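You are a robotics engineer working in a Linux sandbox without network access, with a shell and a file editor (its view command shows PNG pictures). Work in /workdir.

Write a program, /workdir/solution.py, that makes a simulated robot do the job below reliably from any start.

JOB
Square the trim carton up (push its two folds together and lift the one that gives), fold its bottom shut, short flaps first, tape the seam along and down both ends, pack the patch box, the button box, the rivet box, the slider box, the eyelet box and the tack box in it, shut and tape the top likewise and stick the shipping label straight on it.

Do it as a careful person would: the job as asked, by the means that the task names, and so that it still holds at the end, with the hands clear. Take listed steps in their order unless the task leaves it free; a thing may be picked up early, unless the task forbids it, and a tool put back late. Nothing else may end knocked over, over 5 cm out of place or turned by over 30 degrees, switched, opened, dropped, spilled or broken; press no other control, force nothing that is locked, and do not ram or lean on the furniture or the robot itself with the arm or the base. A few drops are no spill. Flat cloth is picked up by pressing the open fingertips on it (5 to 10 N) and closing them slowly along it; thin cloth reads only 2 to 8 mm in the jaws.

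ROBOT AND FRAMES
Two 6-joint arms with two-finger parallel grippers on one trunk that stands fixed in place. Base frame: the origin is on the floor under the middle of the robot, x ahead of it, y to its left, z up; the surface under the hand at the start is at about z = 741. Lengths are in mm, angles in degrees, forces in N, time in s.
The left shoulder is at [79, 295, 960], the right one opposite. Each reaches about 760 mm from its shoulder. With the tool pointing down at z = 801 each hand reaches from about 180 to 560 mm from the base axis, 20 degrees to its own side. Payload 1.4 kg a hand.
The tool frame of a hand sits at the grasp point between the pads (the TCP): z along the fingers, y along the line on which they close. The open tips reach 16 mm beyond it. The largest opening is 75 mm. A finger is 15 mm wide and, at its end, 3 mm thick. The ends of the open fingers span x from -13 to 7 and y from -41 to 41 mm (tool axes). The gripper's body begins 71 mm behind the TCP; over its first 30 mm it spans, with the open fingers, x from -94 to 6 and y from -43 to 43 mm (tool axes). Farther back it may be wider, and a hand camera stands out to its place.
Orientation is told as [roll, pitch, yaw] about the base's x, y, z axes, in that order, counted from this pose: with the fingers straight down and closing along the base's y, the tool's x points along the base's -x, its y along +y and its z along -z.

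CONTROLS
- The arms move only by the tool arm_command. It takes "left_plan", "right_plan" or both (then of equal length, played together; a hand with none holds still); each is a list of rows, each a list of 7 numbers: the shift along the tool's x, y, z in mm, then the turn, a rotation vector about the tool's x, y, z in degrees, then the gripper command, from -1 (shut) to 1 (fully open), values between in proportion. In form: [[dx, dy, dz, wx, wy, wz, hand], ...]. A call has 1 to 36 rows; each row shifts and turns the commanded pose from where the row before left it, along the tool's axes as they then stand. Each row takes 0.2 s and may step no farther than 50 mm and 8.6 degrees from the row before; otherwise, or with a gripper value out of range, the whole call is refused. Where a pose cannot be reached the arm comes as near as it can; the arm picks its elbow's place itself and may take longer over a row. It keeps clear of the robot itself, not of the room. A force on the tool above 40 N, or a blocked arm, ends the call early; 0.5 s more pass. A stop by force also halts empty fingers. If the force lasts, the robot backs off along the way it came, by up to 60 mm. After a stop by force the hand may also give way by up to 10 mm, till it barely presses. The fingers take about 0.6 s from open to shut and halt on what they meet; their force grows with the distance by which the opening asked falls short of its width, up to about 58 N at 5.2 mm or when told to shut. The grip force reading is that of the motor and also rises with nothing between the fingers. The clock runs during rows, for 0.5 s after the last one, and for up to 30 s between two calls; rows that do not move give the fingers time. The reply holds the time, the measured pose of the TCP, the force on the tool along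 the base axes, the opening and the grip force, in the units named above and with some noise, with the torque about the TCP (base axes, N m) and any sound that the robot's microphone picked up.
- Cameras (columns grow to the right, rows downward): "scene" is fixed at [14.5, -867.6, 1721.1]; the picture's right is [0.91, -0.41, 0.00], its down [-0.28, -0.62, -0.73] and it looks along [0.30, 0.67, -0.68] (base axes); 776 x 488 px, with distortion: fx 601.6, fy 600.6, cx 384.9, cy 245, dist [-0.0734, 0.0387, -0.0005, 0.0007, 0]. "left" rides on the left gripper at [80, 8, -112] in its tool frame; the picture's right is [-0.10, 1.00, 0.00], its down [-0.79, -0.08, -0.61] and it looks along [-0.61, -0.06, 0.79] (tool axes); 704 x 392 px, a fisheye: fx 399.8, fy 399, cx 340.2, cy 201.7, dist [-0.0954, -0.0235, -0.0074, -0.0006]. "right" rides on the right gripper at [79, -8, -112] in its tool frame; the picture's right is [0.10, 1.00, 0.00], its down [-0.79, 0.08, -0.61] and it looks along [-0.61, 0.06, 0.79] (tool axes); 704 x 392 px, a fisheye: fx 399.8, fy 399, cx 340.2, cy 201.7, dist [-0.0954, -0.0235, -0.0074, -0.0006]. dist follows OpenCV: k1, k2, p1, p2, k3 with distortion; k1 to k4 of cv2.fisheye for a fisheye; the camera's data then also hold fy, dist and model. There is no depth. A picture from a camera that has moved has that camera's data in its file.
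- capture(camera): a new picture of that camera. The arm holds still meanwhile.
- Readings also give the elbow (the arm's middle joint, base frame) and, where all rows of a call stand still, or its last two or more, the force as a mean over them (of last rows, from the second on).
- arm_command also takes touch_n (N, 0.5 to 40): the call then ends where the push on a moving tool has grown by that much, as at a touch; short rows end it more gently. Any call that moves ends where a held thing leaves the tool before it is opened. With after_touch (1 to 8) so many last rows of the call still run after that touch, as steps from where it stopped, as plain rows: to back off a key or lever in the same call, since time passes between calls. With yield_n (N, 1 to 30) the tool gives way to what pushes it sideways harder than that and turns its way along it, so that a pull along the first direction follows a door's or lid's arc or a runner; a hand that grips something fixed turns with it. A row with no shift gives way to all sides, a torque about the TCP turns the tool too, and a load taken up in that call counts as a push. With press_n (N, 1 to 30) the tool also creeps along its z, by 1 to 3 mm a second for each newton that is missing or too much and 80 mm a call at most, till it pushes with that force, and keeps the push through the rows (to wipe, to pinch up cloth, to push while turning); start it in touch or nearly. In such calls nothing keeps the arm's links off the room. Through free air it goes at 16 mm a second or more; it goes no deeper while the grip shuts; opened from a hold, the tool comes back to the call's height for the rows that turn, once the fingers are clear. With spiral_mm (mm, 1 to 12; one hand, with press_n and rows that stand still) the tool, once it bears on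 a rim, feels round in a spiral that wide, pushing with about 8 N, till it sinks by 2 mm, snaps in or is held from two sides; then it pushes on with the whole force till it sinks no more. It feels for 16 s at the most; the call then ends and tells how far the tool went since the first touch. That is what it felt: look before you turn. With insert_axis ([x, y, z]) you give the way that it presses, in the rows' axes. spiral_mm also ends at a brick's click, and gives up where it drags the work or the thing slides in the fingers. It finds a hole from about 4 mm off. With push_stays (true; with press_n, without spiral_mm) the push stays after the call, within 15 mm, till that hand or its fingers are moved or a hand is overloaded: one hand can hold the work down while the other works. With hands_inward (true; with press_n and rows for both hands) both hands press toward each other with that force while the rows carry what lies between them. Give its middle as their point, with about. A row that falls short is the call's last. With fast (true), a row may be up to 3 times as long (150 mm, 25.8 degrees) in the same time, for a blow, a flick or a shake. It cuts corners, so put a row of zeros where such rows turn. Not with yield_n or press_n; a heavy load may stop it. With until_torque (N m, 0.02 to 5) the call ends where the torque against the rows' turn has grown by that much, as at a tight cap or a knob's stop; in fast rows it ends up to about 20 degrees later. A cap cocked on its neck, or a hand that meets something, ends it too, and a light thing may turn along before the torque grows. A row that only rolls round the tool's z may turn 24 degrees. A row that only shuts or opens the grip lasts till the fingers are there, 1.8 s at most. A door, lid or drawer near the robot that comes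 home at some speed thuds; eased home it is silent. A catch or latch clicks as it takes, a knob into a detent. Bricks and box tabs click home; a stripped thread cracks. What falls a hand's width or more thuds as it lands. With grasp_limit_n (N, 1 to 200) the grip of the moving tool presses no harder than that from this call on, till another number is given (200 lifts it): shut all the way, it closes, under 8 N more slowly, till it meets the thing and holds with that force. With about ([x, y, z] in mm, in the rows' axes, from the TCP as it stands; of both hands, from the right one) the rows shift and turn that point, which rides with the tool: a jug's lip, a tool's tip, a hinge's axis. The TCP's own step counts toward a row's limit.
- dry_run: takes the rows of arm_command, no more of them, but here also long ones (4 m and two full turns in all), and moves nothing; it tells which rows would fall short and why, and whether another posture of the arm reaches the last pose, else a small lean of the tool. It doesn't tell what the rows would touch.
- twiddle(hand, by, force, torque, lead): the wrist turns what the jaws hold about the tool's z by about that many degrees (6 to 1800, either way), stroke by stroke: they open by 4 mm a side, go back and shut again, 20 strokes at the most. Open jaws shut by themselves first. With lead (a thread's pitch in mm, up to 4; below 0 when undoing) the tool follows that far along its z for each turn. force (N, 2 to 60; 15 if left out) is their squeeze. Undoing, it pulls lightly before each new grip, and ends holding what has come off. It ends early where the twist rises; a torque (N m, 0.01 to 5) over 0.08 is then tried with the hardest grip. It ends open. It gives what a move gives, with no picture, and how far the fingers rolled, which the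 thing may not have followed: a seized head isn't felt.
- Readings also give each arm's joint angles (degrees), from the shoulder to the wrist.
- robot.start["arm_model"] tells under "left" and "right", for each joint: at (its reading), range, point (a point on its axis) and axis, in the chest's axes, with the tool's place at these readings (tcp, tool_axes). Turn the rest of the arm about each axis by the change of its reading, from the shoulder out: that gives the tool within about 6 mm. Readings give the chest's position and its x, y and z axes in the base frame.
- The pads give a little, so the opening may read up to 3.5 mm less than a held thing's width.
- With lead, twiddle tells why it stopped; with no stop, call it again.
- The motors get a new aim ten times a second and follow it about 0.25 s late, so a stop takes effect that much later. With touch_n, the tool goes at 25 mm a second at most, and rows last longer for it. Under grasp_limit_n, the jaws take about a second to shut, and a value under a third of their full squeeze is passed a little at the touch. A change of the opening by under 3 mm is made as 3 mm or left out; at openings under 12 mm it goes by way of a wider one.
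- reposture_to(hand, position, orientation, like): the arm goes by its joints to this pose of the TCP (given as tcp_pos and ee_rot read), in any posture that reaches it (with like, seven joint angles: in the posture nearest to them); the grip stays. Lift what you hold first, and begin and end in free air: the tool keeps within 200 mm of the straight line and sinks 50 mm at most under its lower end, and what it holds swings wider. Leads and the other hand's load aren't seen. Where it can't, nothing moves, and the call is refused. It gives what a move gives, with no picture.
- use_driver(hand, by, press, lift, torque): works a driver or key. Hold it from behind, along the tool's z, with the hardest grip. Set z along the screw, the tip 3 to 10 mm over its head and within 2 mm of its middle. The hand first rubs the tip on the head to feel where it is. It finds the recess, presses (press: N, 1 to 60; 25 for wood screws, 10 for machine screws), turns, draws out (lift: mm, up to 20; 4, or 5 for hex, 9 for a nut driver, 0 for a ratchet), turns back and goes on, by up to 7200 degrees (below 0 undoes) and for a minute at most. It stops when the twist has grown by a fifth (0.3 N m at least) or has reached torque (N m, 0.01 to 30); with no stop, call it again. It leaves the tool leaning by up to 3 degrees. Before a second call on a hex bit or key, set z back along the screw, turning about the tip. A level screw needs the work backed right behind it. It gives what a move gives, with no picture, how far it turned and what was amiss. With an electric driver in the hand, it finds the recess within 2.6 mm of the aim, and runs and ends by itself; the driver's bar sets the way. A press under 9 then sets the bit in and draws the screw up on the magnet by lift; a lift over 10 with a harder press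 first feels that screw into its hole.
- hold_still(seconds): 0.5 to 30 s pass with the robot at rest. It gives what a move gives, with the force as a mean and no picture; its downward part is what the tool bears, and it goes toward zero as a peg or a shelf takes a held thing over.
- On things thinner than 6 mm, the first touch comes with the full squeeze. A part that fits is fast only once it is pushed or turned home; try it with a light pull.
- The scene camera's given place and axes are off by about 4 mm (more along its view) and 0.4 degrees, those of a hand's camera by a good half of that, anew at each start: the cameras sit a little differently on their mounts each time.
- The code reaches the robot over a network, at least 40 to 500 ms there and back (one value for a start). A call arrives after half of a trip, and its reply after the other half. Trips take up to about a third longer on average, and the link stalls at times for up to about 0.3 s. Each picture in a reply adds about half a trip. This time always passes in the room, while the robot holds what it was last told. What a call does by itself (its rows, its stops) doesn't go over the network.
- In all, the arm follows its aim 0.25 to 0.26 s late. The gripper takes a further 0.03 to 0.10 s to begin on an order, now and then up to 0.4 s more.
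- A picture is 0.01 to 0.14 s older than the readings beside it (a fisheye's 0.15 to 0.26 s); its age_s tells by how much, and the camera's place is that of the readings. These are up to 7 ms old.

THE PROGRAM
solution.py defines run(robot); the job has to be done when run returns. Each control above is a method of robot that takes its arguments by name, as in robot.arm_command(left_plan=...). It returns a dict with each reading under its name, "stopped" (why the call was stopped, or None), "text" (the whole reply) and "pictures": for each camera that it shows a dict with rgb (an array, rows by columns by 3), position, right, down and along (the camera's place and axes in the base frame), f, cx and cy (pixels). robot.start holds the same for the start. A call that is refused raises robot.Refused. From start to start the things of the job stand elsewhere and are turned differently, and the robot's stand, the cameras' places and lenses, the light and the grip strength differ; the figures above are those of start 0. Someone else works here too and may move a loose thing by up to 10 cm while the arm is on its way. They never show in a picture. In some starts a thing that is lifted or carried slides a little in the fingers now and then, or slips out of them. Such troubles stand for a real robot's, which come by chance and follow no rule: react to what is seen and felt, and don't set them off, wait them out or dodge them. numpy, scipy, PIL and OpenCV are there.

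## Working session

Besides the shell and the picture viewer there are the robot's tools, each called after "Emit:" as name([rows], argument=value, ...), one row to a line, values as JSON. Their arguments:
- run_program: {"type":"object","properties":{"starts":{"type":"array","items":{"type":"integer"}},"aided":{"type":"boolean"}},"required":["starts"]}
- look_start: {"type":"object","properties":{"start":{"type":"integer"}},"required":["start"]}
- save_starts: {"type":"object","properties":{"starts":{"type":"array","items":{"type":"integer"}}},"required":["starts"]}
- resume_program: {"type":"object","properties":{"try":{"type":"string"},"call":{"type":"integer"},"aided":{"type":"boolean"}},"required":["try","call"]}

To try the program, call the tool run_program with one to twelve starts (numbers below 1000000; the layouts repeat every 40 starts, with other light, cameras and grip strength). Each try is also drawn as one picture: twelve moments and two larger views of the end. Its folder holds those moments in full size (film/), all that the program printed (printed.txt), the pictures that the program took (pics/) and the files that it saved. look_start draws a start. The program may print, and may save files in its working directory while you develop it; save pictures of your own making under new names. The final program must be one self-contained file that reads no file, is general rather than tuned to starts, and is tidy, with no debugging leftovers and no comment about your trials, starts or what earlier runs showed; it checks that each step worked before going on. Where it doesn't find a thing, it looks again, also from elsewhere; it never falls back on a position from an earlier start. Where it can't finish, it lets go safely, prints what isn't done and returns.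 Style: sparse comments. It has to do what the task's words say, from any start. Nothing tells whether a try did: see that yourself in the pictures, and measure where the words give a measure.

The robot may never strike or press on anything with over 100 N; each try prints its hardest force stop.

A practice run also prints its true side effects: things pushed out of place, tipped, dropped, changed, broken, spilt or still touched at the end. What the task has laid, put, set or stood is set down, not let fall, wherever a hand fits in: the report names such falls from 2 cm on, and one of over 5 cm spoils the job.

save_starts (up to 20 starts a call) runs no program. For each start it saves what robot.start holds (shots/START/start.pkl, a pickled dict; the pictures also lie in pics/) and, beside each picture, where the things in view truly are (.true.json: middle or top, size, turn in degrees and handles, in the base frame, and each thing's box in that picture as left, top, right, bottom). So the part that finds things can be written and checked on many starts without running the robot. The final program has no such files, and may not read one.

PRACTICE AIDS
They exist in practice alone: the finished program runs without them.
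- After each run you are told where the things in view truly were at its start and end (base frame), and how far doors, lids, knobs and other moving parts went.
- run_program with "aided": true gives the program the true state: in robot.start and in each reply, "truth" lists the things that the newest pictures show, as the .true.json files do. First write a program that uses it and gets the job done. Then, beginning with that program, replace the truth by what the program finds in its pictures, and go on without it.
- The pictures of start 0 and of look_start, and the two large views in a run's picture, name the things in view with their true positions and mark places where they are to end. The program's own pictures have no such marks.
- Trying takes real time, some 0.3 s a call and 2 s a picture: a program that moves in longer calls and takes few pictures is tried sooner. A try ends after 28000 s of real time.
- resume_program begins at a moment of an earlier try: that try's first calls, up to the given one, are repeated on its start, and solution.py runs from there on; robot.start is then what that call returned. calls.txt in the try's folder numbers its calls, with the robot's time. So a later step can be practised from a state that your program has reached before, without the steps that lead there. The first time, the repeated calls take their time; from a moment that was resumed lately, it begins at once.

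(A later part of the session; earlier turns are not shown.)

```bash
cd /workdir && cat > tmp/rs.py <<'E'
import glob,re,sys
for d in sorted(sum((glob.glob('/workdir/runs/%s_start*'%r) for r in sys.argv[1].split(',')),[])):
    L=open(d+'/log.txt').read().split('over the seam')[1:]
    for seg in L:
        out=[];snap=False
        for l in seg.split('\n'):
            if 'snap' in l: snap=True
            m=re.match(r'#\d+ roll \((.*?)\) at (\S+)',l)
            if m: out.append(('*' if snap else '')+m[2]); snap=False
            if l.startswith('=='): break
        a,b=map(int,sys.argv[2:4])
        print(d.split('/')[-1].replace('_start',':').ljust(7),' '.join(x.ljust(12) for x in out[a:b]))
E
python3 tmp/rs.py 088,090 1 11
```

```text
088:0   -133,4,-58   -135,5,-58   -136,3,-39   -136,1,-20   -131,-7,-4   -122,-8,1    -111,4,4     -97,7,4      -89,7,3      -63,2,4     
088:0   -135,4,-59   -137,4,-58   *-137,-1,-44 -137,-1,-28  -137,-3,-13  -125,-10,2   -114,4,7     -100,7,7     -89,6,7      -64,4,7     
088:1   -133,3,-58   -137,5,-59   -137,2,-41   -138,1,-21   -130,-8,-1   -105,-9,5    -113,6,5     -97,9,4      -87,8,4      -62,2,4     
088:1   -136,3,-57   -139,4,-57   -138,1,-46   -138,-1,-31  -138,-3,-15  -126,-7,0    -115,3,9     -99,9,4      -88,7,4      -65,3,4     
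088:11  -134,4,-57   -137,5,-57   -137,2,-42   -137,1,-23   -137,-1,-11  -129,-8,-3   -118,0,6     -100,6,6     -92,6,6      -69,1,6     
088:11  -134,2,-58   *-136,4,-58  *-136,2,-44  -136,-1,-29  -136,-1,-15  -130,-4,-5   -119,1,7     -102,4,8     -94,4,7      -71,3,8     
088:15  -134,2,-58   -137,4,-58   -137,3,-42   -138,2,-23   -138,-1,-12  -128,-8,-2   -115,-2,6    -100,6,7     -94,6,7      -71,3,7     
088:15  -134,2,-57   -137,2,-57   *-137,0,-44  -137,-1,-30  -138,-1,-15  -133,-4,-5   -122,-2,9    -104,4,11    -94,4,10     -73,1,11    
088:2   -133,5,-57   -136,5,-58   -136,2,-44   -136,-1,-22  -136,-1,-8   -130,-7,-2   -123,-1,7    -106,5,10    -96,6,10     -73,-1,10   
088:3   -135,3,-58   -137,3,-57   -137,3,-45   -138,0,-23   -136,-1,-14  -133,-4,-6   -124,-3,8    -104,3,11    -98,3,11     -74,0,11    
088:3   -134,1,-57   -137,2,-58   *-137,1,-45  -138,1,-30   -137,-3,-15  -127,-7,-1   -115,2,10    -99,7,7      -91,6,7      -69,1,7     
088:4   -133,4,-58   -136,5,-57   -136,2,-43   -136,0,-25   -136,-2,-13  -126,-8,-2   -118,-3,9    -98,11,6     -92,7,6      -68,0,6     
088:5   -130,6,-57   -135,5,-58   -134,2,-42   -134,-1,-24  -135,0,-13   -131,-3,-8   -122,-3,5    -105,4,10    -95,4,9      -72,1,9     
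088:5   -134,2,-56   *-137,2,-57  *-136,-2,-44 -136,-2,-28  -136,-1,-13  -127,-6,0    -117,4,8     -101,7,8     -92,6,7      -67,3,7     
088:6   -132,7,-58   -136,7,-59   -136,0,-37   -136,-1,-19  -136,-1,-9   -126,-6,-1   -117,-2,6    -100,6,7     -93,6,7      -68,2,7     
088:6   -134,2,-57   -138,4,-57   -137,0,-46   -138,-1,-30  -138,-1,-14  -125,-8,0    -115,3,7     -99,7,6      -92,6,6      -68,2,6     
088:7   -134,5,-58   -138,6,-58   -138,3,-42   -138,1,-21   -138,-3,-11  -132,-6,-4   -123,-3,7    -101,3,10    -94,5,10     -69,1,10    
088:7   -134,3,-57   -138,4,-57   -137,-1,-45  -137,-1,-30  -138,-2,-13  -128,-6,-1   -117,2,8     -101,7,7     -91,6,7      -65,0,7     
090:10  -132,2,-52   -136,4,-52   -136,4,-41   -136,1,-22   -130,-7,0    -124,-7,1    -116,4,6     -99,5,7      -92,5,7      -67,2,7     
090:10  -135,2,-52   -138,3,-51   -138,1,-43   -137,0,-30   -137,-2,-13  -125,-7,0    -115,1,9     -98,10,5     -91,6,5      -67,2,5     
090:12  -135,4,-52   -138,4,-52   -137,2,-42   -137,-1,-24  -137,0,-12   -134,-3,-8   -125,-5,7    -104,1,12    -95,3,11     -71,4,11    
090:12  -134,2,-53   -136,2,-53   *-136,2,-44  -135,0,-30   -136,-1,-13  -131,-4,-4   -124,-2,9    -123,2,13    -134,29,-17  -136,24,-22 
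090:13  -133,4,-52   -136,5,-52   -136,0,-41   -136,0,-26   -136,0,-12   -130,-5,-5   -120,0,6     -101,5,8     -95,5,7      -69,1,8     
090:13  -133,3,-52   -137,3,-52   -137,0,-44   -137,0,-32   -137,-2,-14  -129,-8,-3   -117,2,7     -103,7,8     -97,6,8      -71,0,8     
090:14  -131,4,-53   -134,5,-53   -134,2,-39   -135,0,-22   -134,-1,-6   -124,-7,0    -122,-1,6    -100,5,9     -93,5,9      -70,1,9     
090:14  -133,4,-52   -137,5,-52   -136,-1,-43  -136,-1,-30  -136,-3,-13  -129,-8,1    -119,1,10    -105,6,12    -97,6,12     -73,0,12    
090:18  -134,3,-53   -138,4,-52   -138,3,-42   -138,0,-23   -138,-2,-13  -129,-8,-3   -113,1,6     -98,6,7      -93,4,7      -68,2,7     
090:18  -137,3,-51   -139,2,-52   -140,0,-46   -140,0,-31   -140,-3,-12  -127,-8,0    -118,1,10    -99,11,6     -89,7,6      -66,1,6     
090:2   -134,4,-54   -137,4,-53   -136,2,-42   -136,0,-23   -137,-2,-11  -125,-6,0    -115,-2,5    -99,9,5      -89,7,5      -66,1,5     
090:2   -135,2,-52   -138,2,-52   -137,1,-42   -138,0,-29   -137,-2,-13  -126,-6,-1   -115,3,9     -99,8,5      -93,5,5      -69,2,6     
090:4   -132,2,-53   -135,3,-52   -135,3,-42   -135,1,-25   -136,-2,-11  -126,-5,-1   -118,0,6     -99,6,7      -92,5,7      -68,2,7     
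090:4   -135,4,-52   -138,4,-52   -137,-2,-43  -137,-2,-30  -137,-3,-12  -123,-6,2    -115,3,10    -96,11,5     -90,8,5      -66,3,5     
090:57  -133,3,-54   -137,6,-54   -136,3,-39   -137,0,-22   -130,-7,-1   -125,-8,1    -117,1,8     -98,8,7      -91,7,7      -66,4,7     
090:57  
090:57  -134,4,-54   -138,7,-54   -138,2,-38   -139,2,-20   -132,-6,-2   -125,-6,1    -116,1,5     -100,8,5     -88,7,5      -63,2,5     
090:57  -134,2,-53   -138,3,-53   -138,2,-41   -138,-2,-30  -138,-1,-13  -128,-5,-2   -112,3,6     -99,8,6      -91,5,5      -58,1,5     
090:9   -131,6,-52   -135,7,-52   -135,1,-38   -136,-2,-21  -131,-7,-2   -124,-6,1    -116,4,5     -99,8,5      -93,7,5      -70,1,5     
090:9   -135,4,-52   -139,4,-52   -138,1,-44   -138,-1,-30  -138,-1,-14  -126,-8,0    -115,3,6     -99,9,5      -90,5,5      -64,1,5     
```

```bash
cd /workdir/tmp && export OMP_NUM_THREADS=1 && cat > q1.py <<'E'
from lib import *
class R: pass
r=R(); r.start=pickle.load(open('/workdir/shots/8/start.pkl','rb'))
a=Arms(r)
box=box_at((0,0,BOXES['button box']/2),(228,142),150)
for s,how in (('right',(1,1,35,0)),('left',(1,-1,0,-30))):
  for b in (0,8):
    pose=back(box_grip(box,*how),b); q=a.solve(s,*pose); P,rad=a.spheres(s,q)
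    c,T,h=a.room['fixed'][0]
    d=np.linalg.norm(np.maximum(np.abs((P-c)@T)-h,0),axis=1)-rad
    k=np.argsort(d[:-2])[:4]; print(s,q,[(int(i),len(P),I(P[i]),int(rad[i]),int(d[i])) for i in k])
k,vs,args=load(path('090:8:033','box')); save('m.png',[vs[0].rgb],1,0.8)
E
python3 q1.py; grep -h "robot's body" ../runs/0[5-9]*/log.txt | cut -c1-100 | awk '{print $3}' | sort | uniq -c;  grep -l "robot's body" ../runs/0*/log.txt
```

```text
right [ 61.1  55.1  73.3  50.9  55.  -88.7] [(30, 64, '182,110,862', 12, 4), (20, 64, '187,111,837', 9, 11), (28, 64, '194,104,853', 12, 16), (12, 64, '191,112,812', 7, 18)]
right [ 60.5  54.5  72.8  52.4  55.  -89.4] [(30, 64, '186,108,869', 12, 8), (20, 64, '191,109,843', 9, 15), (28, 64, '198,101,859', 12, 20), (12, 64, '195,110,819', 7, 22)]
left [ 45.8  19.8 134.3  25.9  90.  -14.2] [(48, 64, '183,220,895', 34, 0), (23, 64, '188,110,831', 12, 10), (15, 64, '189,115,812', 9, 14), (9, 64, '189,120,794', 7, 17)]
left [ 45.8  18.2 133.9  27.9  90.  -14.2] [(48, 64, '183,220,903', 34, 8), (23, 64, '188,110,839', 12, 10), (15, 64, '189,115,820', 9, 14), (9, 64, '189,120,802', 7, 17)]
     19 right
../runs/081_start6/log.txt
../runs/081_start8/log.txt
../runs/090_start8/log.txt
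```

View /workdir/tmp/m.png

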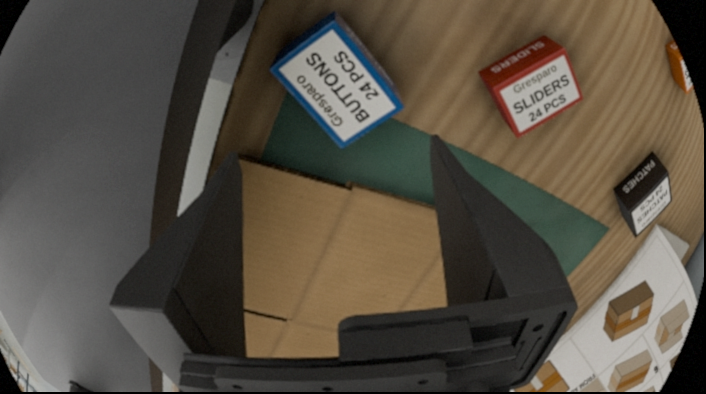

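```bash
cd /workdir/tmp && export OMP_NUM_THREADS=1 && cat > q1.py <<'E'
from lib import *
k,(v,),(nm,guess)=load(path('090:8:033','box'))
t=v.truth[nm]; print(t['centre'],t['yaw'],guess[0],heading(guess[1][:,0]))
shape = close_up([box_shape(nm, guess[0], rz(yaw) @ guess[1]) for yaw in (-15, 0, 15)], v, 20, (-5, 0, 5))
print(shape.centre,heading(shape.R[:,0]),shape.support([v]),shape.scores([v]))
s2=close_up([box_about(nm, True, [v], guess[0])], v, 5, (-2, 0, 2)); print(s2.centre,heading(s2.R[:,0]),s2.support([v]),s2.scores([v]))
im=cv2.resize(v.rgb,None,fx=3,fy=3)
for sh in shape.sheets: draw(v,im,edges_of(sh),sc=3)
save('m.png',[im[:600,600:1500]],1,0.8)
E
python3 q1.py; grep -B3 -m1 "robot's body" ../runs/081_start[68]/log.txt | cut -c1-200
```

```text
[229.0, 138.0, 758.0] 151.0 [229.3 139.5 758. ] 148.1969667994376
[230.8 138.  755.2] 151.38401119060038 (np.float64(0.14668230981516026), np.float64(0.4550272607289106), np.float64(0.6231884057971014)) [[21.]]
[230.4 138.2 755.2] 150.49534988651453 (np.float64(0.15443337345488725), np.float64(0.4489680948098332), np.float64(0.6231884057971014)) [[21.2]]
../runs/081_start6/log.txt-#292 roll (65, 12, 24, 1, -7) at 92,-9,-42 F -1,-1,-2 w 21.8 lean 19
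../runs/081_start6/log.txt-#293 roll (92, 12, 33, 1, -6) at 104,-17,-33 F -1,-2,-2 w 21.8 lean 31
../runs/081_start6/log.txt-#294 roll (108, 12, 40, 0, -5) at 108,-22,-20 F -1,-2,-1 w 21.8 lean 39
../runs/081_start6/log.txt:  SHORT #295 right row 2 (row 2: the arm would meet the robot's body; short by 7.0 mm and 2.0 degrees)
--
../runs/081_start8/log.txt-#30 shift button box right (1, 1, 35, 0) from [229. 138.] to [430. 140.] room 25
../runs/081_start8/log.txt-   button box off 0,0,0 0 tilt 1
../runs/081_start8/log.txt-   button box off 0,0,0 0 tilt 1
../runs/081_start8/log.txt:  SHORT #37 right row 2 (row 2: the arm would meet the robot's body; short by 6.0 mm and 0.0 degrees)
```

View /workdir/tmp/m.png

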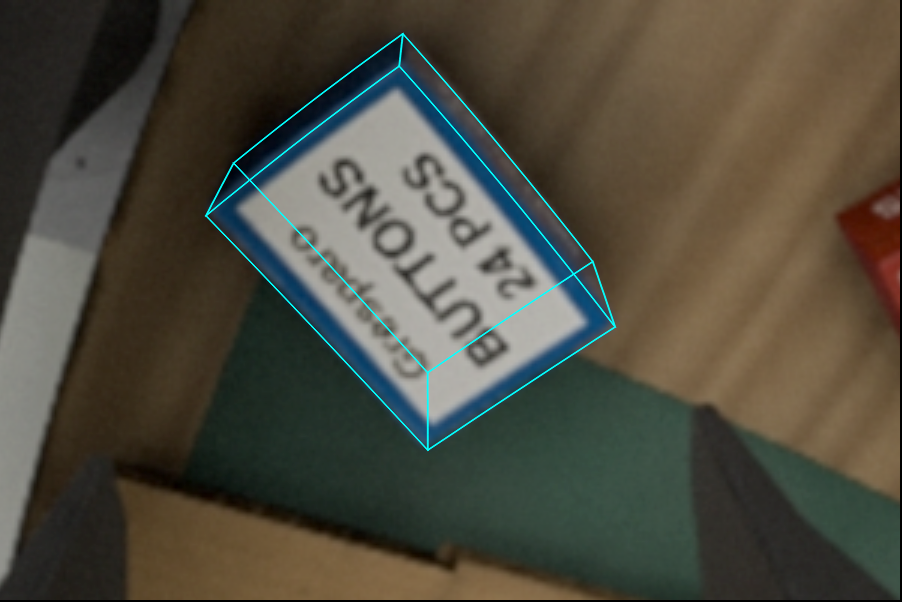

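```bash
cd /workdir && grep -h "box NONE" runs/08[5-9]*/log.txt runs/090*/log.txt | sed 's/.*sup //' | tr '\n' ';'; echo; grep -hE "^#[0-9]+ [a-z]+ box [0-9].* e .* sup [-0-9,]+$" runs/088*/log.txt runs/090*/log.txt | awk '{split($NF,a,","); print a[1],a[2],a[3],$8,$9}' | sort -n | head -25 | tr '\n' ';'; echo; grep -hE "^#[0-9]+ [a-z]+ box [0-9].* e .* sup [-0-9,]+$" runs/088*/log.txt runs/090*/log.txt | wc -l; W=200 ./lg.sh 090 14 "^#44[0-9]" "^#47" | head; W=200 ./lg.sh 090 57 "^#28[6-9]" "^#33" | head -40
```

```text
4,0,1;7,2,24;-7,-100,9;7,-48,38;15,-17,28;25,27,54;-1,-58,19;8,71,62;-6,-63,23;
0 0 0 22,-82,1 -2.4;12 41 47 -3,9,1 -0.8;13 50 62 -3,-3,1 0.1;14 14 44 -3,-3,1 0.1;14 21 54 -3,-2,1 -0.0;14 35 44 1,-2,1 -0.1;14 60 64 2,-1,1 0.7;15 -12 57 -2,0,1 1.5;15 56 39 0,2,1 -0.6;15 67 54 -2,-1,1 0.0;15 81 55 2,-1,1 -0.0;16 42 47 -3,-2,1 -0.0;17 15 62 1,0,1 0.0;17 29 37 0,2,1 -0.6;17 31 53 -2,-3,1 -0.5;17 59 56 2,2,5 0.1;17 69 49 2,0,0 -0.8;17 74 55 -2,-2,0 0.9;17 94 48 -1,1,0 0.2;18 38 53 -1,-3,1 -0.5;18 40 53 -2,-3,1 -0.6;18 49 56 0,0,4 0.3;18 64 56 2,0,2 1.1;18 85 50 0,-1,4 0.2;18 93 52 -2,1,1 -0.4;
665
#440    eyelet box in the carton: [np.int64(102)]
== 13 pack the eyelet box: call 440, t=878 (real 40)
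#440 shift tack box left (1, -1, 15, 0) from [571.7 282.6] to [430. 380.] room 21
#442 tack box 575,283,751 133 h28 e 0,0,-3 0.2 tilt 0 sup 29,94,54
#446 tack box 575,281,751 132 h28 e -1,1,-3 -0.8 tilt 0 sup 24,86,54
#449 grasped tack box (1, -1, 15, 0) w 39.3
#455 tack box NONE sup 25,27,54
#455 TROUBLE the tack box is not where it was pack:2039>shift_one:2008>leave_box:1946>see_box:1900
#460 watch C 388,32,794 yaw -15 up 0,0,100 sh 92 fl 0,0,0,0|90,104,90,103 e -1,0,1 0.3 sh 0 fl -1,-1,1,0 sup 22,-5,92
#475 search tack box
#286 roll (155, -46, 34) at 154,-8,-43 F 0,1,1 w 21.8 lean 33
#287 roll (170, -36, 34) at 168,-3,-34 F 1,2,1 w 21.8 lean 34
#297 gun 366,-496,769 46 e 0,4,0 -0.2 tilt 0 sup 37,100,21
#300 watch C 408,-53,878 yaw 58 up 0,0,100 sh 88 fl 79,101,75,101|0,0,0,0 e 2,-1,0 -0.3 sh 0 fl 0,5,-1,3 sup 25,0,72
#300 TROUBLE the tape does not hold along the seam and down both ends tape:1868
#306 watch C 408,-52,878 yaw 58 up 0,0,100 sh 87 fl 79,101,75,101|0,0,0,0 e 1,0,0 -0.2 sh -0 fl 0,5,-1,3 sup 25,0,152
#308 gun 367,-497,769 46 e 0,3,0 -0.2 tilt 0 sup 37,100,21
#311 gun 368,-496,769 46 e 1,3,0 -0.3 tilt 0 sup 40,100,18
#319 over the seam at -139,0,28 F 0,1,1 w 21.8 lean -4
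#319 TROUBLE a pose is out of reach tape:1863>run_tape:1818>gun:1340>bend:355
#332 watch C 405,-54,877 yaw 58 up 0,0,100 sh 87 fl 79,101,78,101|0,0,0,0 e 2,0,0 -0.2 sh -0 fl 0,5,-1,3 sup 28,0,154
```

```bash
cd /workdir && W=110 ./lg.sh 090 57 "^== 5" "^#287" | tail -32; W=150 ./lg.sh 090 57 "^#332" "^== 7" | grep -v roll; grep -B6 -E "^== (7|17) " runs/0{88,90}*/log.txt | grep watch | sed 's/runs.//; s/.log.txt.*yaw/ /; s/up 0,0,100//; s/|.* e / e /; s/sup.*//'
```

```text
#256 over the seam at -140,2,29 F 0,0,0 w 21.8 lean -4
#258 roll (-155, -51, -3) at -155,4,-57 F 0,0,0 w 21.8 lean -4
#259 roll (-138, -51, -3, 2) at -133,3,-54 F 2,0,0 w 21.8 lean -5
#260 roll (-136, -51, -3, 5) at -137,6,-54 F 5,-1,0 w 21.8 lean -5
#261 roll (-136, -40, -3, 5, 1) at -136,3,-39 F 5,-1,0 w 21.8 lean -5
#262 roll (-136, -27, -3, 5, 1) at -137,0,-22 F 5,-1,0 w 21.8 lean -4
#263 roll (-136, -12, -2, 5, 1) at -130,-7,-1 F 4,-1,-1 w 21.8 lean -4
#264 roll (-136, -6, -1, 1.5, 1) at -125,-8,1 F 1,1,0 w 21.8 lean -4
#265 roll (-135, 10, 1, 1, 0) at -117,1,8 F 0,1,1 w 21.8 lean -3
#266 roll (-122, 13, 3, 1, -2) at -98,8,7 F 0,0,-1 w 21.8 lean -2
#267 roll (-110, 12, 4, 1, -7) at -91,7,7 F 1,0,-6 w 21.8 lean -0
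#268 roll (-80, 12, 6, 1, -8) at -66,4,7 F 1,0,-8 w 21.8 lean 2
#269 roll (-48, 12, 7, 1, -10) at -38,2,7 F 1,0,-10 w 21.8 lean 4
#271 roll (-10, 12, 9, 1, -8) at -1,-4,8 F 1,1,-7 w 21.8 lean 7
  KEY #272 heard snap
#272 roll (30, 12, 15, 1, -7) at 36,-2,8 F 1,1,-6 w 21.8 lean 13
#273 roll (65, 12, 24, 1, -7) at 73,-2,8 F 0,0,-6 w 21.8 lean 22
#274 roll (92, 12, 33, 1, -6) at 102,-2,8 F 0,0,-5 w 21.8 lean 31
#275 roll (108, 12, 40, 0, -5) at 111,-2,8 F 0,1,-2 w 21.8 lean 39
#276 roll (124, 10, 47, 0, -2) at 131,-5,5 F 0,1,1 w 21.8 lean 45
#277 roll (136, -4, 51) at 135,-8,7 F 1,2,1 w 21.8 lean 50
#278 roll (136, -22, 52) at 136,-3,-18 F 1,2,1 w 21.8 lean 51
#279 roll (134, -22, 52, -2) at 135,-2,-24 F 0,2,1 w 21.8 lean 51
#280 roll (134, -24, 52, -5, -1) at 132,5,-25 F -3,2,0 w 21.8 lean 52
#281 roll (134, -35, 51, -6, -2) at 134,7,-35 F -6,-1,-2 w 21.8 lean 51
#282 roll (134, -46, 47, -6, -2) at 127,7,-51 F -5,0,-1 w 21.8 lean 49
#283 roll (134, -46, 42, -4, -1) at 126,5,-54 F -3,0,0 w 21.8 lean 44
  KEY #284 heard snap
#284 roll (134, -46, 38, -4, -1) at 127,1,-55 F -3,0,0 w 21.8 lean 40
#285 roll (134, -46, 34) at 134,-9,-52 F 1,1,1 w 21.8 lean 34
#286 roll (155, -46, 34) at 154,-8,-43 F 0,1,1 w 21.8 lean 33
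#287 roll (170, -36, 34) at 168,-3,-34 F 1,2,1 w 21.8 lean 34
#332 watch C 405,-54,877 yaw 58 up 0,0,100 sh 87 fl 79,101,78,101|0,0,0,0 e 2,0,0 -0.2 sh -0 fl 0,5,-1,3 sup 28,0,154
#347 search tape gun
#347 clamp [40. 41.] ((-1, 35), (-1, -20)) sup 43,79,173
#350 carry | l 461,29,889 F -5,-7,2 | r 361,-130,895 F 6,9,-1
#351 carry | l 473,27,869 F -6,-8,1 | r 361,-123,879 F 7,10,-3
#355 watch C 415,-51,878 yaw 52 up 0,0,100 sh 87 fl 78,101,78,101|0,0,0,0 e 1,-1,0 -0.1 sh -0 fl -1,5,-1,3 sup 27,0,73
#357 gun 366,-499,769 41 e 1,5,0 0.3 tilt 0 sup 37,100,22
#360 gun 366,-499,769 41 e 1,5,0 -0.0 tilt 0 sup 41,100,18
#368 over the seam at -136,4,26 F 0,1,1 w 21.8 lean -4
  KEY #396 heard snap
#409 gun 366,-500,769 42 e 0,4,0 -0.3 tilt 0 sup 37,100,21
#412 watch C 416,-46,878 yaw 58 up 0,0,100 sh 88 fl 90,101,90,101|0,0,0,0 e 0,0,0 -0.5 sh 0 fl 0,5,0,3 sup 30,0,81
#414 end
#415 bare False sup 37,38,37,37
== 7 tape the bottom: call 415, t=919 (real 531)
088_start0  57  sh 88 fl 90,102,90,103 e 1,1,0 -0.5 sh 0 fl 0,7,0,5 
088_start0  50  sh 91 fl 90,94,90,96 e 1,-1,1 -0.4 sh -1 fl 0,0,0,0 
088_start1  56  sh 87 fl 90,96,90,98 e 1,0,0 0.2 sh -1 fl 0,0,0,1 
088_start1  51  sh 92 fl 90,93,90,96 e 0,0,1 -0.2 sh 0 fl 0,0,0,0 
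088_start11  56  sh 87 fl 90,99,90,98 e 1,0,0 -0.9 sh -1 fl 0,0,0,0 
088_start11  52  sh 92 fl 90,98,90,95 e 0,-1,1 -0.3 sh -1 fl 0,2,0,0 
088_start15  59  sh 88 fl 90,101,90,102 e 2,0,0 -0.2 sh -0 fl 0,6,0,3 
088_start15  52  sh 91 fl 89,95,90,96 e 1,0,1 0.2 sh -1 fl -1,0,0,0 
088_start2  55  sh 87 fl 90,103,90,103 e 1,-1,0 -0.0 sh -0 fl 0,6,0,5 
088_start3  56  sh 88 fl 90,98,90,99 e 1,1,0 -0.4 sh 0 fl 0,4,0,2 
088_start3  52  sh 93 fl 90,96,90,98 e 0,0,1 -0.6 sh 0 fl 0,1,0,1 
088_start4  59  sh 88 fl 90,102,90,101 e 2,1,0 -0.6 sh 0 fl 0,5,0,5 
088_start5  57  sh 87 fl 90,104,90,104 e 0,1,0 -0.5 sh -0 fl 0,6,0,8 
088_start5  51  sh 92 fl 90,94,90,98 e -1,-2,1 -0.4 sh -0 fl 0,-1,0,1 
088_start6  55  sh 88 fl 90,101,89,102 e 1,-1,0 -0.5 sh 0 fl 0,6,-1,4 
088_start6  51  sh 92 fl 90,97,90,99 e 1,-2,1 -0.6 sh -1 fl 0,2,0,2 
088_start7  56  sh 88 fl 90,105,90,106 e 0,0,0 -0.5 sh 0 fl 0,5,0,7 
088_start7  51  sh 92 fl 90,97,90,99 e 0,1,1 -0.4 sh -0 fl 0,2,0,2 
090_start10  55  sh 87 fl 90,108,90,109 e 1,-1,0 -0.3 sh -0 fl 0,8,0,12 
090_start10  50  sh 92 fl 90,95,90,97 e 0,-1,1 -0.2 sh -0 fl 0,1,0,1 
090_start12  57  sh 89 fl 90,100,89,102 e 1,1,0 -0.3 sh 1 fl 0,5,-1,4 
090_start13  55  sh 88 fl 90,103,90,104 e 0,-1,0 -0.6 sh -0 fl 0,7,0,6 
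090_start13  51  sh 93 fl 90,97,90,99 e 1,-1,1 -0.4 sh 0 fl 0,2,0,2 
090_start14  58  sh 88 fl 90,104,90,103 e 1,1,0 -0.3 sh 1 fl 0,9,0,4 
090_start14  51  sh 92 fl 90,92,90,98 e 0,-1,1 -0.4 sh -0 fl 0,0,0,1 
090_start18  54  sh 87 fl 90,102,90,102 e 2,0,0 -0.3 sh -1 fl 0,5,0,5 
090_start18  52  sh 93 fl 90,95,90,97 e 0,-1,1 0.1 sh 0 fl 0,1,0,0 
090_start2  56  sh 87 fl 90,106,90,106 e 1,0,0 0.3 sh -0 fl 0,7,0,8 
090_start2  51  sh 93 fl 90,95,90,97 e 0,-1,1 -0.1 sh 0 fl 0,0,0,1 
090_start4  57  sh 88 fl 90,102,90,102 e 1,1,0 -0.7 sh 1 fl 0,7,0,3 
090_start4  52  sh 93 fl 90,96,90,98 e 0,-1,1 -0.5 sh 1 fl 0,1,0,1 
090_start57  58  sh 88 fl 90,101,90,101 e 0,0,0 -0.5 sh 0 fl 0,5,0,3 
090_start57  52  sh 93 fl 90,96,90,97 e -1,-1,1 -0.7 sh 0 fl 0,0,0,1 
090_start9  56  sh 87 fl 90,96,90,99 e 2,0,0 -0.7 sh -0 fl 0,0,0,1 
090_start9  51  sh 92 fl 90,96,90,96 e 0,-1,1 -0.6 sh 0 fl 0,1,0,1 
```

```bash
cd /workdir/tmp && export OMP_NUM_THREADS=1 && grep -B2 -E "^== (6|16) " ../runs/0{88,90}*/log.txt | grep watch | sed 's/.*watch C //; s/ up.*//' | tr '\n' ';'; cat > q2.py <<'E'
from lib import *
exec(_d[_d.index('LAYOUT = '):_d.index('MODEL = ')]) if 0 else None
d=open('/workdir/devlib.py').read(); exec(d[d.index('LAYOUT = '):d.index('MODEL = ')])
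for st,f in surveys().items():
    if st>19: continue
    k,vs,a=pickle.load(open(f,'rb')); T={n:t for v in vs for n,t in v['truth'].items()}
    B=sorted((t['centre'][0],t['centre'][1]) for n,t in T.items() if n in BOXES)
    print(st,LAYOUT['near'][st],' '.join('%d,%d'%(x,y) for x,y in B))
E
python3 q2.py
```

```text
408,-57,878 yaw 52;406,-49,794 yaw 50;407,-58,878 yaw 51;408,-52,794 yaw 51;401,-55,878 yaw 52;409,-48,794 yaw 52;412,-55,878 yaw 51;412,-44,794 yaw 51;406,-58,878 yaw 52;406,-57,878 yaw 51;413,-47,794 yaw 52;407,-55,878 yaw 51;408,-55,878 yaw 51;410,-49,794 yaw 51;408,-56,878 yaw 52;412,-50,794 yaw 51;409,-55,878 yaw 52;410,-52,794 yaw 51;406,-58,878 yaw 51;409,-53,794 yaw 50;410,-52,878 yaw 52;409,-61,794 yaw 51;407,-56,878 yaw 51;408,-55,794 yaw 50;411,-55,878 yaw 52;410,-51,794 yaw 51;407,-56,878 yaw 51;412,-51,794 yaw 52;410,-55,878 yaw 51;410,-49,794 yaw 51;408,-56,878 yaw 51;414,-45,794 yaw 52;408,-56,878 yaw 52;411,-50,794 yaw 52;407,-56,878 yaw 52;410,-47,794 yaw 51;0 223 296,271 338,183 420,376 430,225 531,209 624,232
1 178 247,388 378,281 456,438 512,243 533,341 584,-9
2 273 315,308 377,221 385,351 503,320 511,215 622,213
3 268 369,121 369,206 416,364 551,203 584,285 710,221
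4 223 263,120 352,107 420,200 450,108 604,83 646,258
5 328 321,325 412,406 502,502 521,358 614,432 708,171
6 223 294,305 389,138 449,224 575,169 591,302 679,185
7 223 359,185 361,346 594,301 633,15 633,206 635,-131
8 178 229,138 276,301 345,192 507,343 538,180 565,-18
9 198 248,182 303,292 338,199 440,270 495,460 582,-1
10 223 311,314 321,188 406,292 488,338 515,255 631,198
11 178 289,366 293,221 390,196 403,330 488,307 503,174
12 223 348,204 401,287 434,199 545,222 615,-11 625,65
13 268 357,374 462,240 572,490 600,352 692,176 700,280
14 178 387,357 408,261 432,160 572,-55 575,283 576,189
15 220 284,94 357,181 364,294 408,67 553,278 567,108
16 220 300,173 363,290 418,174 466,305 525,117 643,286
17 220 380,255 429,156 478,339 561,365 577,179 681,181
18 173 246,385 339,318 425,262 523,315 592,93 605,199
19 220 284,147 356,304 393,214 489,162 493,251 597,190
```

```bash
cd /workdir/tmp && export OMP_NUM_THREADS=1 && cat > q3.py <<'E'
from lib import *
class R: pass
r=R(); r.start=pickle.load(open('/workdir/shots/8/start.pkl','rb'))
a=Arms(r); a.grip={s:OPEN for s in SIDES}
grow=float(sys.argv[1])
a.room['fixed'][0]=block((42,0,765),(123+grow,430,100+grow))
for nm in ('patch box','button box','eyelet box'):
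  for x in (210,225,240):
    row=''
    for y in (60,140,220,300,380):
        ok=''
        for yaw in range(0,180,20):
            box=box_at((0,0,BOXES[nm]/2),(x,y),yaw)
            grips = [(axis, flip, lean, twist) for twist in (0, 15, -15, 30, -30) for lean in (0, 15, 25, 35, 42, 50, -15, -30)
                 for axis in (1, 0) for flip in (1, -1) if axis or not twist or box[2][0] < 30]
            good=[(s,how) for s in SIDES for how in grips if a.ease(s,approach(box_grip(box,*how)),5)>=6]
            ok+='.' if not good else 'L' if any(s=='left' and h[2]>=0 for s,h in good) else 'R' if any(h[2]>=0 for s,h in good) else '-'
        row+=ok+' '
    print(nm[:6],x,row)
E
(python3 q3.py 0 > q3a.txt &  python3 q3.py 9 > q3b.txt; wait); paste q3a.txt q3b.txt
```

```text
patch  210 --------R R--R--R-R --------R --------- --------- 	patch  210 --------- --------- --------- --------- --------- 
patch  225 R-RLRLRRR R-RRLLRRR --R-LLRRR ----LLRR- --L-LLLLL 	patch  225 ------RR- R--R--RRR ------RRR --------- --------- 
patch  240 LLLLLLLLL LLLLLLLLL LLLLLLLLL LLLLLLLLL LLLLLLLLL 	patch  240 RLLLLLLLL RLLLLLLLL LLLLLLLLL LLLLLLLLL LLLLLLLLL 
button 210 --------R R--R--R-R --------R --------- --------- 	button 210 --------- --------- --------- --------- --------- 
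button 225 R-RLRLRRR R-RRLLRRR --R-LLRRR ----LLRR- ----LLLL- 	button 225 ------RR- R--R--RRR ------RRR --------- --------- 
button 240 LLLLLLLLL LLLLLLLLL LLLLLLLLL LLLLLLLLL LLLLLLLLL 	button 240 RLLLLLLLL RLLLLLLLL LLLLLLLLL LLLLLLLLL LLLLLLLLL 
eyelet 210 --------- --------- --------- --------- --------- 	eyelet 210 --------- --------- --------- --------- --------- 
eyelet 225 RRRRR-RRR RRRRR-RRR -RRRR-RRR --------- L-LL-LL-- 	eyelet 225 --------- ----R--R- --------- --------- --------- 
eyelet 240 LLLLLLLLL LLLLLLLLL LLLLLLLLL LLLLLLLLL LLLLLLLLL 	eyelet 240 LLLLLLLLL LLLLLLLLL LLLLLLLLL LLLLLLLLL LLLLLLLLL 
```

```bash
cd /workdir/tmp && cat > e1.py <<'E'
from ed import *
sub('src/b_arms.py','block((42, 0, 765), (123, 430, 100))','block((42, 0, 765), (131, 430, 108))')
sub('src/a_math.py','''def to_rpy(R):
    return Rot.from_matrix(R @ R_DOWN.T).as_euler("xyz", degrees=True)


''','')
sub('src/a_math.py','''    def hit(self, uv, z):
        d = self.rays(uv)
        return self.p + d * ((z - self.p[2]) / d[..., 2])[..., None]

''','')
sub('devlib.py','KNOWN = (','''def to_rpy(R):
    return Rot.from_matrix(R @ R_DOWN.T).as_euler("xyz", degrees=True)
KNOWN = (''')
sub('src/d_see.py','''if sure(shape, [view], 0.1, 0.3, share) else None''','''if sure(shape, [view], 0.1, 0.2, share) or sure(shape, [view], 0.03, 0.6, share) else None''')
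sub('src/g_tape.py','self.settle(*self.taping_place(), 22, 6)','self.settle(*self.taping_place(), 22, 4)')
between('src/g_tape.py','        arms.go(right=[plan.gun(-175, 25, -3)','        arms.go(left=[plan.astride(60','''        arms.go(right=[plan.gun(-175, 25, -3), plan.gun(-175, -43, -3)], step=15)
        plan.roll((-155, -49, -3), (-138, -49, -3, 2), (-136, -49, -3, 5), level=True)
        plan.roll((-136, -39, -3, 5, 1), (-136, -27, -3, 5, 1), (-136, -12, -2, 5, 1), (-136, -6, -1, 1.5, 1), (-135, 10, 1, 1, 0))
        for along, up in ((-122, 13), (-115, 17), (-108, 21), (-101, 25)):
            plan.roll((along, up, 3, 1, -2))
            if plan.along() > 11 - LONG:
                break
        plan.roll((along + 12, 12, 4, 1, -7), (-80, 12, 6, 1, -8), (-48, 12, 7, 1, -10))
''')
sub('src/e_grips.py','''    def roll(self, *rows, level=False):''','''    def along(self):
        return (self.arms.point("right", self.roller) - self.carton.top()) @ self.carton.seam

    def roll(self, *rows, level=False):''')
sub('src/g_tape.py','''        arms, self.handled = self.arms, GUN
''','''        arms, self.handled = self.arms, GUN
        note("gun room %.0f" % self.gun_room(flip, self.gun))
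        if self.gun_room(flip, self.gun) < -8:
            raise Failed("the hand does not get at the tape gun")
''')
sub('src/e_grips.py','''def approach(pose''','''def box_nudge(box, way, lean, spin):
    """The pose with the shut fingertips on the middle of a box, leaning toward the way in which they drag it."""
    R = turn(np.cross(EZ, way), lean) @ rz(spin) @ R_DOWN
    return box[0] + EZ * box[2][2] - R @ TIP, R


def approach(pose''')
between('src/h_boxes.py','    def lay_flat(','    def shift_one(','''    def free_grips(self, box):
        """The hands and grips that have room around a box, the surest first."""
        grips = [(axis, flip, lean, twist) for twist in (0, 15, -15, 30, -30) for lean in (0, 15, 25, 35, 42, 50)
                 for axis in (1, 0) for flip in (1, -1) if axis or not twist or box[2][0] < 30]
        grips.sort(key=lambda how: 2 * (how[0] == 0 and box[2][0] > 30) + (how[2] > 45))
        return ((s, how) for s in SIDES for how in grips if self.arms.ease(s, approach(box_grip(box, *how)), 5) > 6)

    def has_room(self, box):
        room = self.arms.room
        return self.table.holds(footprint([box])) and distance(footprint([box]), room["boxes"] + room["carton"] + room["leaflet"]) > 8

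    def lay_flat(self, name):
        """Rolls a box that has tipped over back onto a broad side; tells whether a hand has room for that."""
        arms, box = self.arms, self.boxes[name]
        self.mind_boxes(name)
        for s, flip in itertools.product(SIDES, (1, -1)):
            way, goal = box_roll(box, flip)
            with arms.supposing(OPEN):
                room = arms.ease(s, [back(way[0], 85), *way, back(way[-1], 70)])
            if room > 5 and self.has_room(goal):
                self.grasp(s, name, (0, flip, 40, 0))
                way, goal = box_roll(self.boxes[name], flip)
                arms.go(step=10, **{s: way[1:]})
                self.leave_box(s, name, goal)
                return True
        return False

    def plan_nudge(self, box):
        """The hand, its slant and the goal that drag a box to where it can be gripped; or None."""
        arms = self.arms
        for far, aside in itertools.product((45, 75), (0, 30, -30, 60, -60, 90, -90, 135, -135)):
            way = rz(aside) @ unit(V(420, 330, 0) - box[0] * V(1, 1, 0))
            nearly, goal = ((box[0] + way * length, *box[1:]) for length in (far - 15, far))
            with arms.supposing(OPEN):
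                helps = self.has_room(goal) and any(self.free_grips(nearly))
            for s in SIDES if helps else ():
                slants = ((way, lean, spin) for lean in (0, 15, -15, 30, -30, -45) for spin in range(0, 360, 30))
                with arms.supposing(SHUT):
                    room, how = arms.easiest(s, ((how, approach(box_nudge(box, *how)) + approach(box_nudge(goal, *how))) for how in slants), 15)
                if room > 6:
                    note("nudge %s %s from %s to %s room %.0f" % (s, how, box[0][:2], goal[0][:2], room))
                    return s, how, goal
        return None

    def nudge(self, name):
        """Drags a box that no hand can grip, under shut fingertips; tells whether there is room for that."""
        arms = self.arms
        self.mind_boxes(name)
        plan = self.plan_nudge(self.boxes[name])
        if plan:
            (s, how, goal), box, self.handled = plan, self.boxes[name], name
            start, end = box_nudge(box, *how), box_nudge(goal, *how)
            self.park(OTHER[s])
            arms.travel(grip=OPEN, still=2, **{s: back(start, 70)})
            if norm((self.see_box(s, name, box)[0] - box[0])[:2]) > 10:
                return True
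            arms.reach(s, back(start, 5, SHUT), 2)
            arms.go(step=6, **{s: [arms.bend(s, pose, how[0] * pull - EZ * 4, TIP) for pose, pull in ((start, 0), (end, 1.5))]})
            arms.go(step=12, **{s: raised(arms.pose(s), 35)})
            self.leave_box(s, name, goal)
        return bool(plan)

    def plan_shift(self, name, keep_free):
        """The hand, grip and goal that move a box to a free spot, best to one from which it can be packed; or None."""
        arms, box = self.arms, self.boxes[name]
        self.mind_boxes(name)
        others = np.array([b[0][:2] for b in arms.room["boxes"]] + [(0, 0)])
        grid = [V(x, y) for x in range(270, 641, 20) for y in range(100, 561, 20)]
        grid = [p for p in grid if self.table.holds(p + V((1, 1), (1, -1), (-1, 1), (-1, -1)) * 38) and norm(p - box[0][:2]) > 30
                and distance([V(*p, TABLE + 15)], arms.room["carton"] + arms.room["leaflet"]) > 50]

        def merit(spot):
            return min(np.linalg.norm(others - spot, axis=1).min(), 100) - abs(norm(spot - V(60, 300)) - 370) / 6 - abs(spot[1] - 380) / 20

        for s, how in self.free_grips(box):
            for spot in sorted((p for p in grid if (not keep_free(p) if s == "left" else norm(p - V(60, -300)) < 660)), key=merit)[:-40:-2]:
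                goals = [goal for yaw in range(0, 360, 15) for goal in [box_at(box, spot, yaw)] if apart([goal], arms.room["boxes"]) > 12]
                rooms = [arms.ease(s, approach(box_grip(goal, *how), 70), 7) for goal in goals]
                ranked = [(min(room, max(self.packing_grip(goal)[0], 7.5)), k) for k, (room, goal) in enumerate(zip(rooms, goals)) if room > 8]
                if ranked:
                    note("shift %s %s %s from %s to %s room %.0f" % (name, s, how, box[0][:2], spot, max(ranked)[0]))
                    return s, how, goals[max(ranked)[1]]
        return None

''')
between('src/h_boxes.py','    def clear_work_area(','    def make_room(','''    def free(self, names, keep_free):
        """Moves one of these boxes, or else one that is in their way; tells whether it could."""
        return self.shift_one(names, keep_free) or any(map(self.nudge, names)) or self.shift_one(self.neighbours(names), keep_free)

    def clear_work_area(self, move):
        for _ in range(14):
            names = sorted((name for name, box in self.boxes.items() if in_work_area(box[0])), key=lambda name: self.boxes[name][0][0])
            if not names or not move(names, in_work_area):
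                break
        self.mind_boxes()

''')
sub('src/h_boxes.py','self.clear_work_area(must=False)','self.clear_work_area(self.shift_one)')
sub('src/h_boxes.py','self.clear_work_area()','self.clear_work_area(self.free)')
sub('src/h_boxes.py','self.shift_one([name] + self.neighbours([name]), lambda spot: spot[1] < 250)','self.free([name], lambda spot: spot[1] < 250)')
sub('src/h_boxes.py','''        for _ in range(6):
            if name not in''','''        for _ in range(8):
            if name not in''')
E
python3 e1.py && cd .. && time ./allmock.sh "8 0" && ./report.sh "8 0" 6 load-carton; grep -E "nudge|gun room| shift " tmp/mock_8.txt
```

```text
-- 8: mock ok, 1202 s (cpu 27)  sh5 310,-110,747 0 room 22
310,-110,747 0 room 22
310,-110,747 0 room 22 [32 32][7 5][23 25][29 30][14 14][10 11][27 23][22 23]
! #36 r:finger-fixed0=7
! #368 l:cam-carton5=7
! #369 l:cam-carton5=7
! #370 l:cam-carton5=6
! #385 l:cam-carton5=7
! #386 l:cam-carton5=5 l:arm-carton7=-2
-- 0: mock ok, 1172 s (cpu 26)  sh5 400,-95,747 0 room 22
400,-95,747 0 room 22
400,-95,747 0 room 22 [22 22][7 5][23 25][29 30][14 14][10 11][27 23][22 23]
! #354 l:cam-carton5=6
! #355 l:cam-carton5=6
! #356 l:cam-carton5=6
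! #371 l:cam-carton5=5
! #372 l:cam-carton5=6
! #373 l:cam-carton5=5 l:arm-carton7=-1
#30 shift button box right (1, 1, 42, 0) from [229. 138.] to [430. 240.] room 17
#44 shift slider box left (1, 1, 0, 0) from [345. 192.] to [410. 380.] room 28
#58 shift button box left (1, 1, 0, 0) from [430. 240.] to [350. 460.] room 35
#72 shift patch box left (1, 1, 0, 0) from [538. 180.] to [470. 460.] room 24
#85 shift tack box left (0, 1, 35, 0) from [565. -18.] to [430. 300.] room 18
#164 gun room 53
#250 gun room 23
#538 gun room 23
#603 gun room 20
real	0m27.656s
user	0m53.938s
sys	0m0.158s
```

```bash
cd /workdir && cat > t2.py <<'E'
def run(robot):
    job = mkjob(robot)
    for n in ("button box", "tack box", "eyelet box", "rivet box"):
        try: print(n, job.nudge(n))
        except Failed as e: print("FAILED", e, where(e)); job.recover()
E
python3 mk.py t2.py 090_start8 s0; (./allmock.sh "1 2 3 4 5 6 7 9 10 11 12 13 14 15 16 17 18 19" > /dev/null 2>&1 &)
```

```text
resume 090_start8 30
mock ok, 58 s (cpu 1)
```

Emit:
resume_program(try="090_start8", call=30, aided=true)

```text
start 8: the program ran to its end; ended at 112 s after 35 calls; force stops 0; side effects: none; picture: runs/091_start8/film.png
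truly, at the start (base frame, mm): trim carton middle [328.0, -55.0, 743.0], turned -86.0 degrees; patch box middle [538.0, 180.0, 758.0], turned -111.0 degrees; trim carton inside top [284.0, -58.0, 829.0], turned -86.0 degrees; button box middle [229.0, 138.0, 758.0], turned 151.0 degrees; rivet box middle [507.0, 343.0, 755.0], turned -122.0 degrees; slider box middle [345.0, 192.0, 755.0], turned 60.0 degrees; eyelet box middle [276.0, 301.0, 754.0], turned -40.0 degrees; tack box middle [565.0, -18.0, 755.0], turned 16.0 degrees; shipping label middle [450.0, -415.0, 815.0], turned -90.0 degrees; trim carton front bottom flap middle [235.0, -61.0, 743.0], turned to 0.0 degrees (shut 90.0, open 0.0); trim carton left bottom flap middle [237.0, -25.0, 750.0], turned to 0.0 degrees (shut 90.0, open 0.0); trim carton left wall middle [326.0, -20.0, 750.0], turned to 2.0 degrees (shut 90.0, open 0.0); trim carton back bottom flap middle [245.0, -230.0, 753.0], turned to 0.0 degrees (shut 90.0, open 0.0); trim carton back wall middle [339.0, -224.0, 753.0], turned to 178.0 degrees (shut 90.0, open 0.0); trim carton left top flap middle [416.0, -14.0, 750.0], turned to 0.0 degrees (shut 90.0, open 0.0); trim carton front top flap middle [422.0, -49.0, 743.0], turned to 0.0 degrees (shut 90.0, open 0.0)
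truly, at the end (base frame, mm): trim carton middle [328.0, -55.0, 743.0], turned -86.0 degrees; patch box middle [538.0, 180.0, 758.0], turned -111.0 degrees; trim carton inside top [284.0, -58.0, 829.0], turned -86.0 degrees; button box middle [242.0, 149.0, 758.0], turned 160.0 degrees; rivet box middle [472.0, 341.0, 755.0], turned -122.0 degrees; slider box middle [345.0, 192.0, 755.0], turned 60.0 degrees; eyelet box middle [321.0, 308.0, 754.0], turned -40.0 degrees; tack box middle [541.0, 18.0, 755.0], turned 16.0 degrees; shipping label middle [450.0, -415.0, 815.0], turned -90.0 degrees; red tape gun middle [403.0, -565.0, 769.0], turned 7.0 degrees; trim carton left top flap middle [416.0, -14.0, 750.0], turned to 0.0 degrees (shut 90.0, open 0.0); label feeder middle [511.0, -415.0, 777.0], turned -90.0 degrees; trim carton left wall middle [326.0, -20.0, 750.0], turned to 2.0 degrees (shut 90.0, open 0.0); trim carton front top flap middle [422.0, -49.0, 743.0], turned to 0.0 degrees (shut 90.0, open 0.0); trim carton left bottom flap middle [237.0, -25.0, 750.0], turned to 0.0 degrees (shut 90.0, open 0.0)
truly, parts that move: trim carton front bottom flap turns from 90 (shut) to 0 (open) degrees: 0 at the start, 0 to 0 on the way, 0 at the end; trim carton left bottom flap turns from 90 (shut) to 0 (open) degrees: 0 at the start, 0 to 0 on the way, 0 at the end; trim carton left wall turns from 90 (shut) to 0 (open) degrees: 2 at the start, 2 to 2 on the way, 2 at the end; trim carton back bottom flap turns from 90 (shut) to 0 (open) degrees: 0 at the start, 0 to 0 on the way, 0 at the end; trim carton back wall turns from 90 (shut) to 0 (open) degrees: 178 at the start, 178 to 178 on the way, 178 at the end; trim carton left top flap turns from 90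 (shut) to 0 (open) degrees: 0 at the start, 0 to 0 on the way, 0 at the end; trim carton front top flap turns from 90 (shut) to 0 (open) degrees: 0 at the start, 0 to 0 on the way, 0 at the end; trim carton back top flap turns from 90 (shut) to 0 (open) degrees: 0 at the start, 0 to 0 on the way, 0 at the end
```

```bash
cd /workdir && cut -c1-170 runs/091_start8/log.txt; sleep 120; ./report.sh "1 2 3 4 5 6 7 9 10 11 12 13 14 15 16 17 18 19" 3 "carton" | grep -v "^[0-9]" | cut -c1-100; grep -h "gun room" tmp/mock_*.txt | awk '{print $4}' | sort -n | head -5 | tr '\n' ' '; grep nudge tmp/mock_*.txt
```

```text
#30 nudge left (array([0.7, 0.7, 0. ]), 0, 270) from [229.3 139.5] to [261.1 171.3] room 23
#33 button box 230,140,759 150 h34 e 0,-2,1 -0.7 tilt 1 sup 21,48,53
#39 button box 242,151,758 159 h34 e 1,-1,0 -1.0 tilt 1 sup 21,36,54
button box True
#39 nudge left (array([-0.4,  0.9,  0. ]), 30, 60) from [562.7 -19. ] to [545.7  22.7] room 23
#41 tack box 566,-17,754 16 h28 e 1,1,-1 -0.3 tilt 1 sup 20,62,64
#48 tack box 542,18,755 16 h28 e 1,0,0 -0.3 tilt 0 sup 18,56,64
tack box True
#48 nudge left (array([1. , 0.2, 0. ]), 0, 30) from [277.3 301.8] to [321.4 310.5] room 16
#50 eyelet box 277,303,754 140 h28 e 0,-2,0 -0.4 tilt 0 sup 18,64,54
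#56 eyelet box 322,308,754 140 h28 e -1,0,0 -0.4 tilt 0 sup 18,56,58
eyelet box True
#56 nudge left (array([-1. , -0.1,  0. ]), 0, 270) from [505.8 342. ] to [461.2 335.8] room 15
#58 rivet box 508,341,752 59 h30 e -1,-2,-3 0.8 tilt 0 sup 18,61,60
#65 rivet box 473,340,753 58 h30 e -1,-1,-2 -0.2 tilt 0 sup 17,57,60
rivet box True
-- 1: mock ok, 1182 s (cpu 28)  sh5 370,-95,747 0 room 22
! #370 l:cam-fixed0=7
! #573 r:wrist-fixed2=7
! #574 r:wrist-fixed2=7
-- 2: mock ok, 1149 s (cpu 26)  sh4 385,-95,747 0 room 22
! #558 r:wrist-fixed2=7
! #559 r:wrist-fixed2=7
! #560 r:wrist-fixed2=7
-- 3: Failed: the patch box cannot be reached note>carry_out>pack> sh11 400,-95,747 0 room 22
! #113 l:body-boxes4=8
! #345 l:cam-table0=7
! #346 l:cam-table0=7
-- 4: mock ok, 1209 s (cpu 28)  sh7 400,-95,747 0 room 22
! #141 l:body-boxes1=6
! #600 r:wrist-fixed2=7
! #601 r:wrist-fixed2=7
-- 5: mock ok, 1133 s (cpu 23)  sh3 400,-95,747 0 room 22
! #1 l:joint=5
! #545 r:wrist-fixed2=7
! #546 r:wrist-fixed2=7
-- 6: mock ok, 1174 s (cpu 28)  sh5 385,-95,747 0 room 22
! #573 r:wrist-fixed2=7
! #574 r:wrist-fixed2=7
! #575 r:wrist-fixed2=7
-- 7: mock ok, 1195 s (cpu 31)  sh6 370,-95,747 0 room 22
! #102 r:body-feeder1=5
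! #103 r:body-feeder1=7
! #575 r:wrist-fixed2=7
-- 9: mock ok, 1181 s (cpu 31)  sh5 385,-95,747 0 room 22
! #36 l:cam-fixed0=5
! #37 l:cam-fixed0=5
! #38 l:cam-fixed0=5
-- 10: mock ok, 1169 s (cpu 30)  sh4 385,-110,747 0 room 25
! #128 l:body-boxes1=7
! #561 r:wrist-fixed2=7
! #562 r:wrist-fixed2=7
-- 11: mock ok, 1132 s (cpu 28)  sh3 310,-110,747 0 room 22
! #547 r:wrist-fixed2=7
! #548 r:wrist-fixed2=7
! #549 r:wrist-fixed2=7
-- 12: mock ok, 1223 s (cpu 29)  sh7 370,-95,747 0 room 21
! #36 l:finger-boxes1=4
! #90 r:finger-boxes4=6
! #168 l:body-boxes3=6
-- 13: mock ok, 1193 s (cpu 26)  sh5 370,-95,747 0 room 22
! #90 l:body-boxes0=7
! #101 l:body-boxes0=0
! #582 r:wrist-fixed2=7
-- 14: mock ok, 1203 s (cpu 27)  sh6 310,-110,747 0 room 22
! #85 l:cam-fixed0=3
! #86 l:cam-fixed0=-5
! #87 l:cam-fixed0=-6
-- 15: mock ok, 1234 s (cpu 28)  sh8 400,-95,747 0 room 22
! #82 l:finger-boxes4=6
! #83 l:finger-boxes4=5
! #597 r:wrist-fixed2=7
-- 16: mock ok, 1193 s (cpu 28)  sh5 355,-95,747 0 room 21
! #128 l:body-boxes0=4 l:body-boxes1=8
! #574 r:wrist-fixed2=7
! #575 r:wrist-fixed2=7
-- 17: mock ok, 1186 s (cpu 28)  sh5 400,-95,747 0 room 22
! #573 r:wrist-fixed2=7
! #574 r:wrist-fixed2=7
! #575 r:wrist-fixed2=7
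-- 18: mock ok, 1147 s (cpu 27)  sh3 355,-110,747 0 room 24
! #547 r:wrist-fixed2=7
! #548 r:wrist-fixed2=7
! #549 r:wrist-fixed2=7
-- 19: mock ok, 1179 s (cpu 28)  sh5 400,-95,747 0 room 22
! #131 l:body-boxes0=7
! #142 l:body-boxes0=0
! #574 r:wrist-fixed2=7
9 9 11 12 13 tmp/mock_13.txt:#349 nudge left (array([-1. ,  0.2,  0. ]), 30, 90) from [700. 280.] to [655.7 287.9] room 18
```

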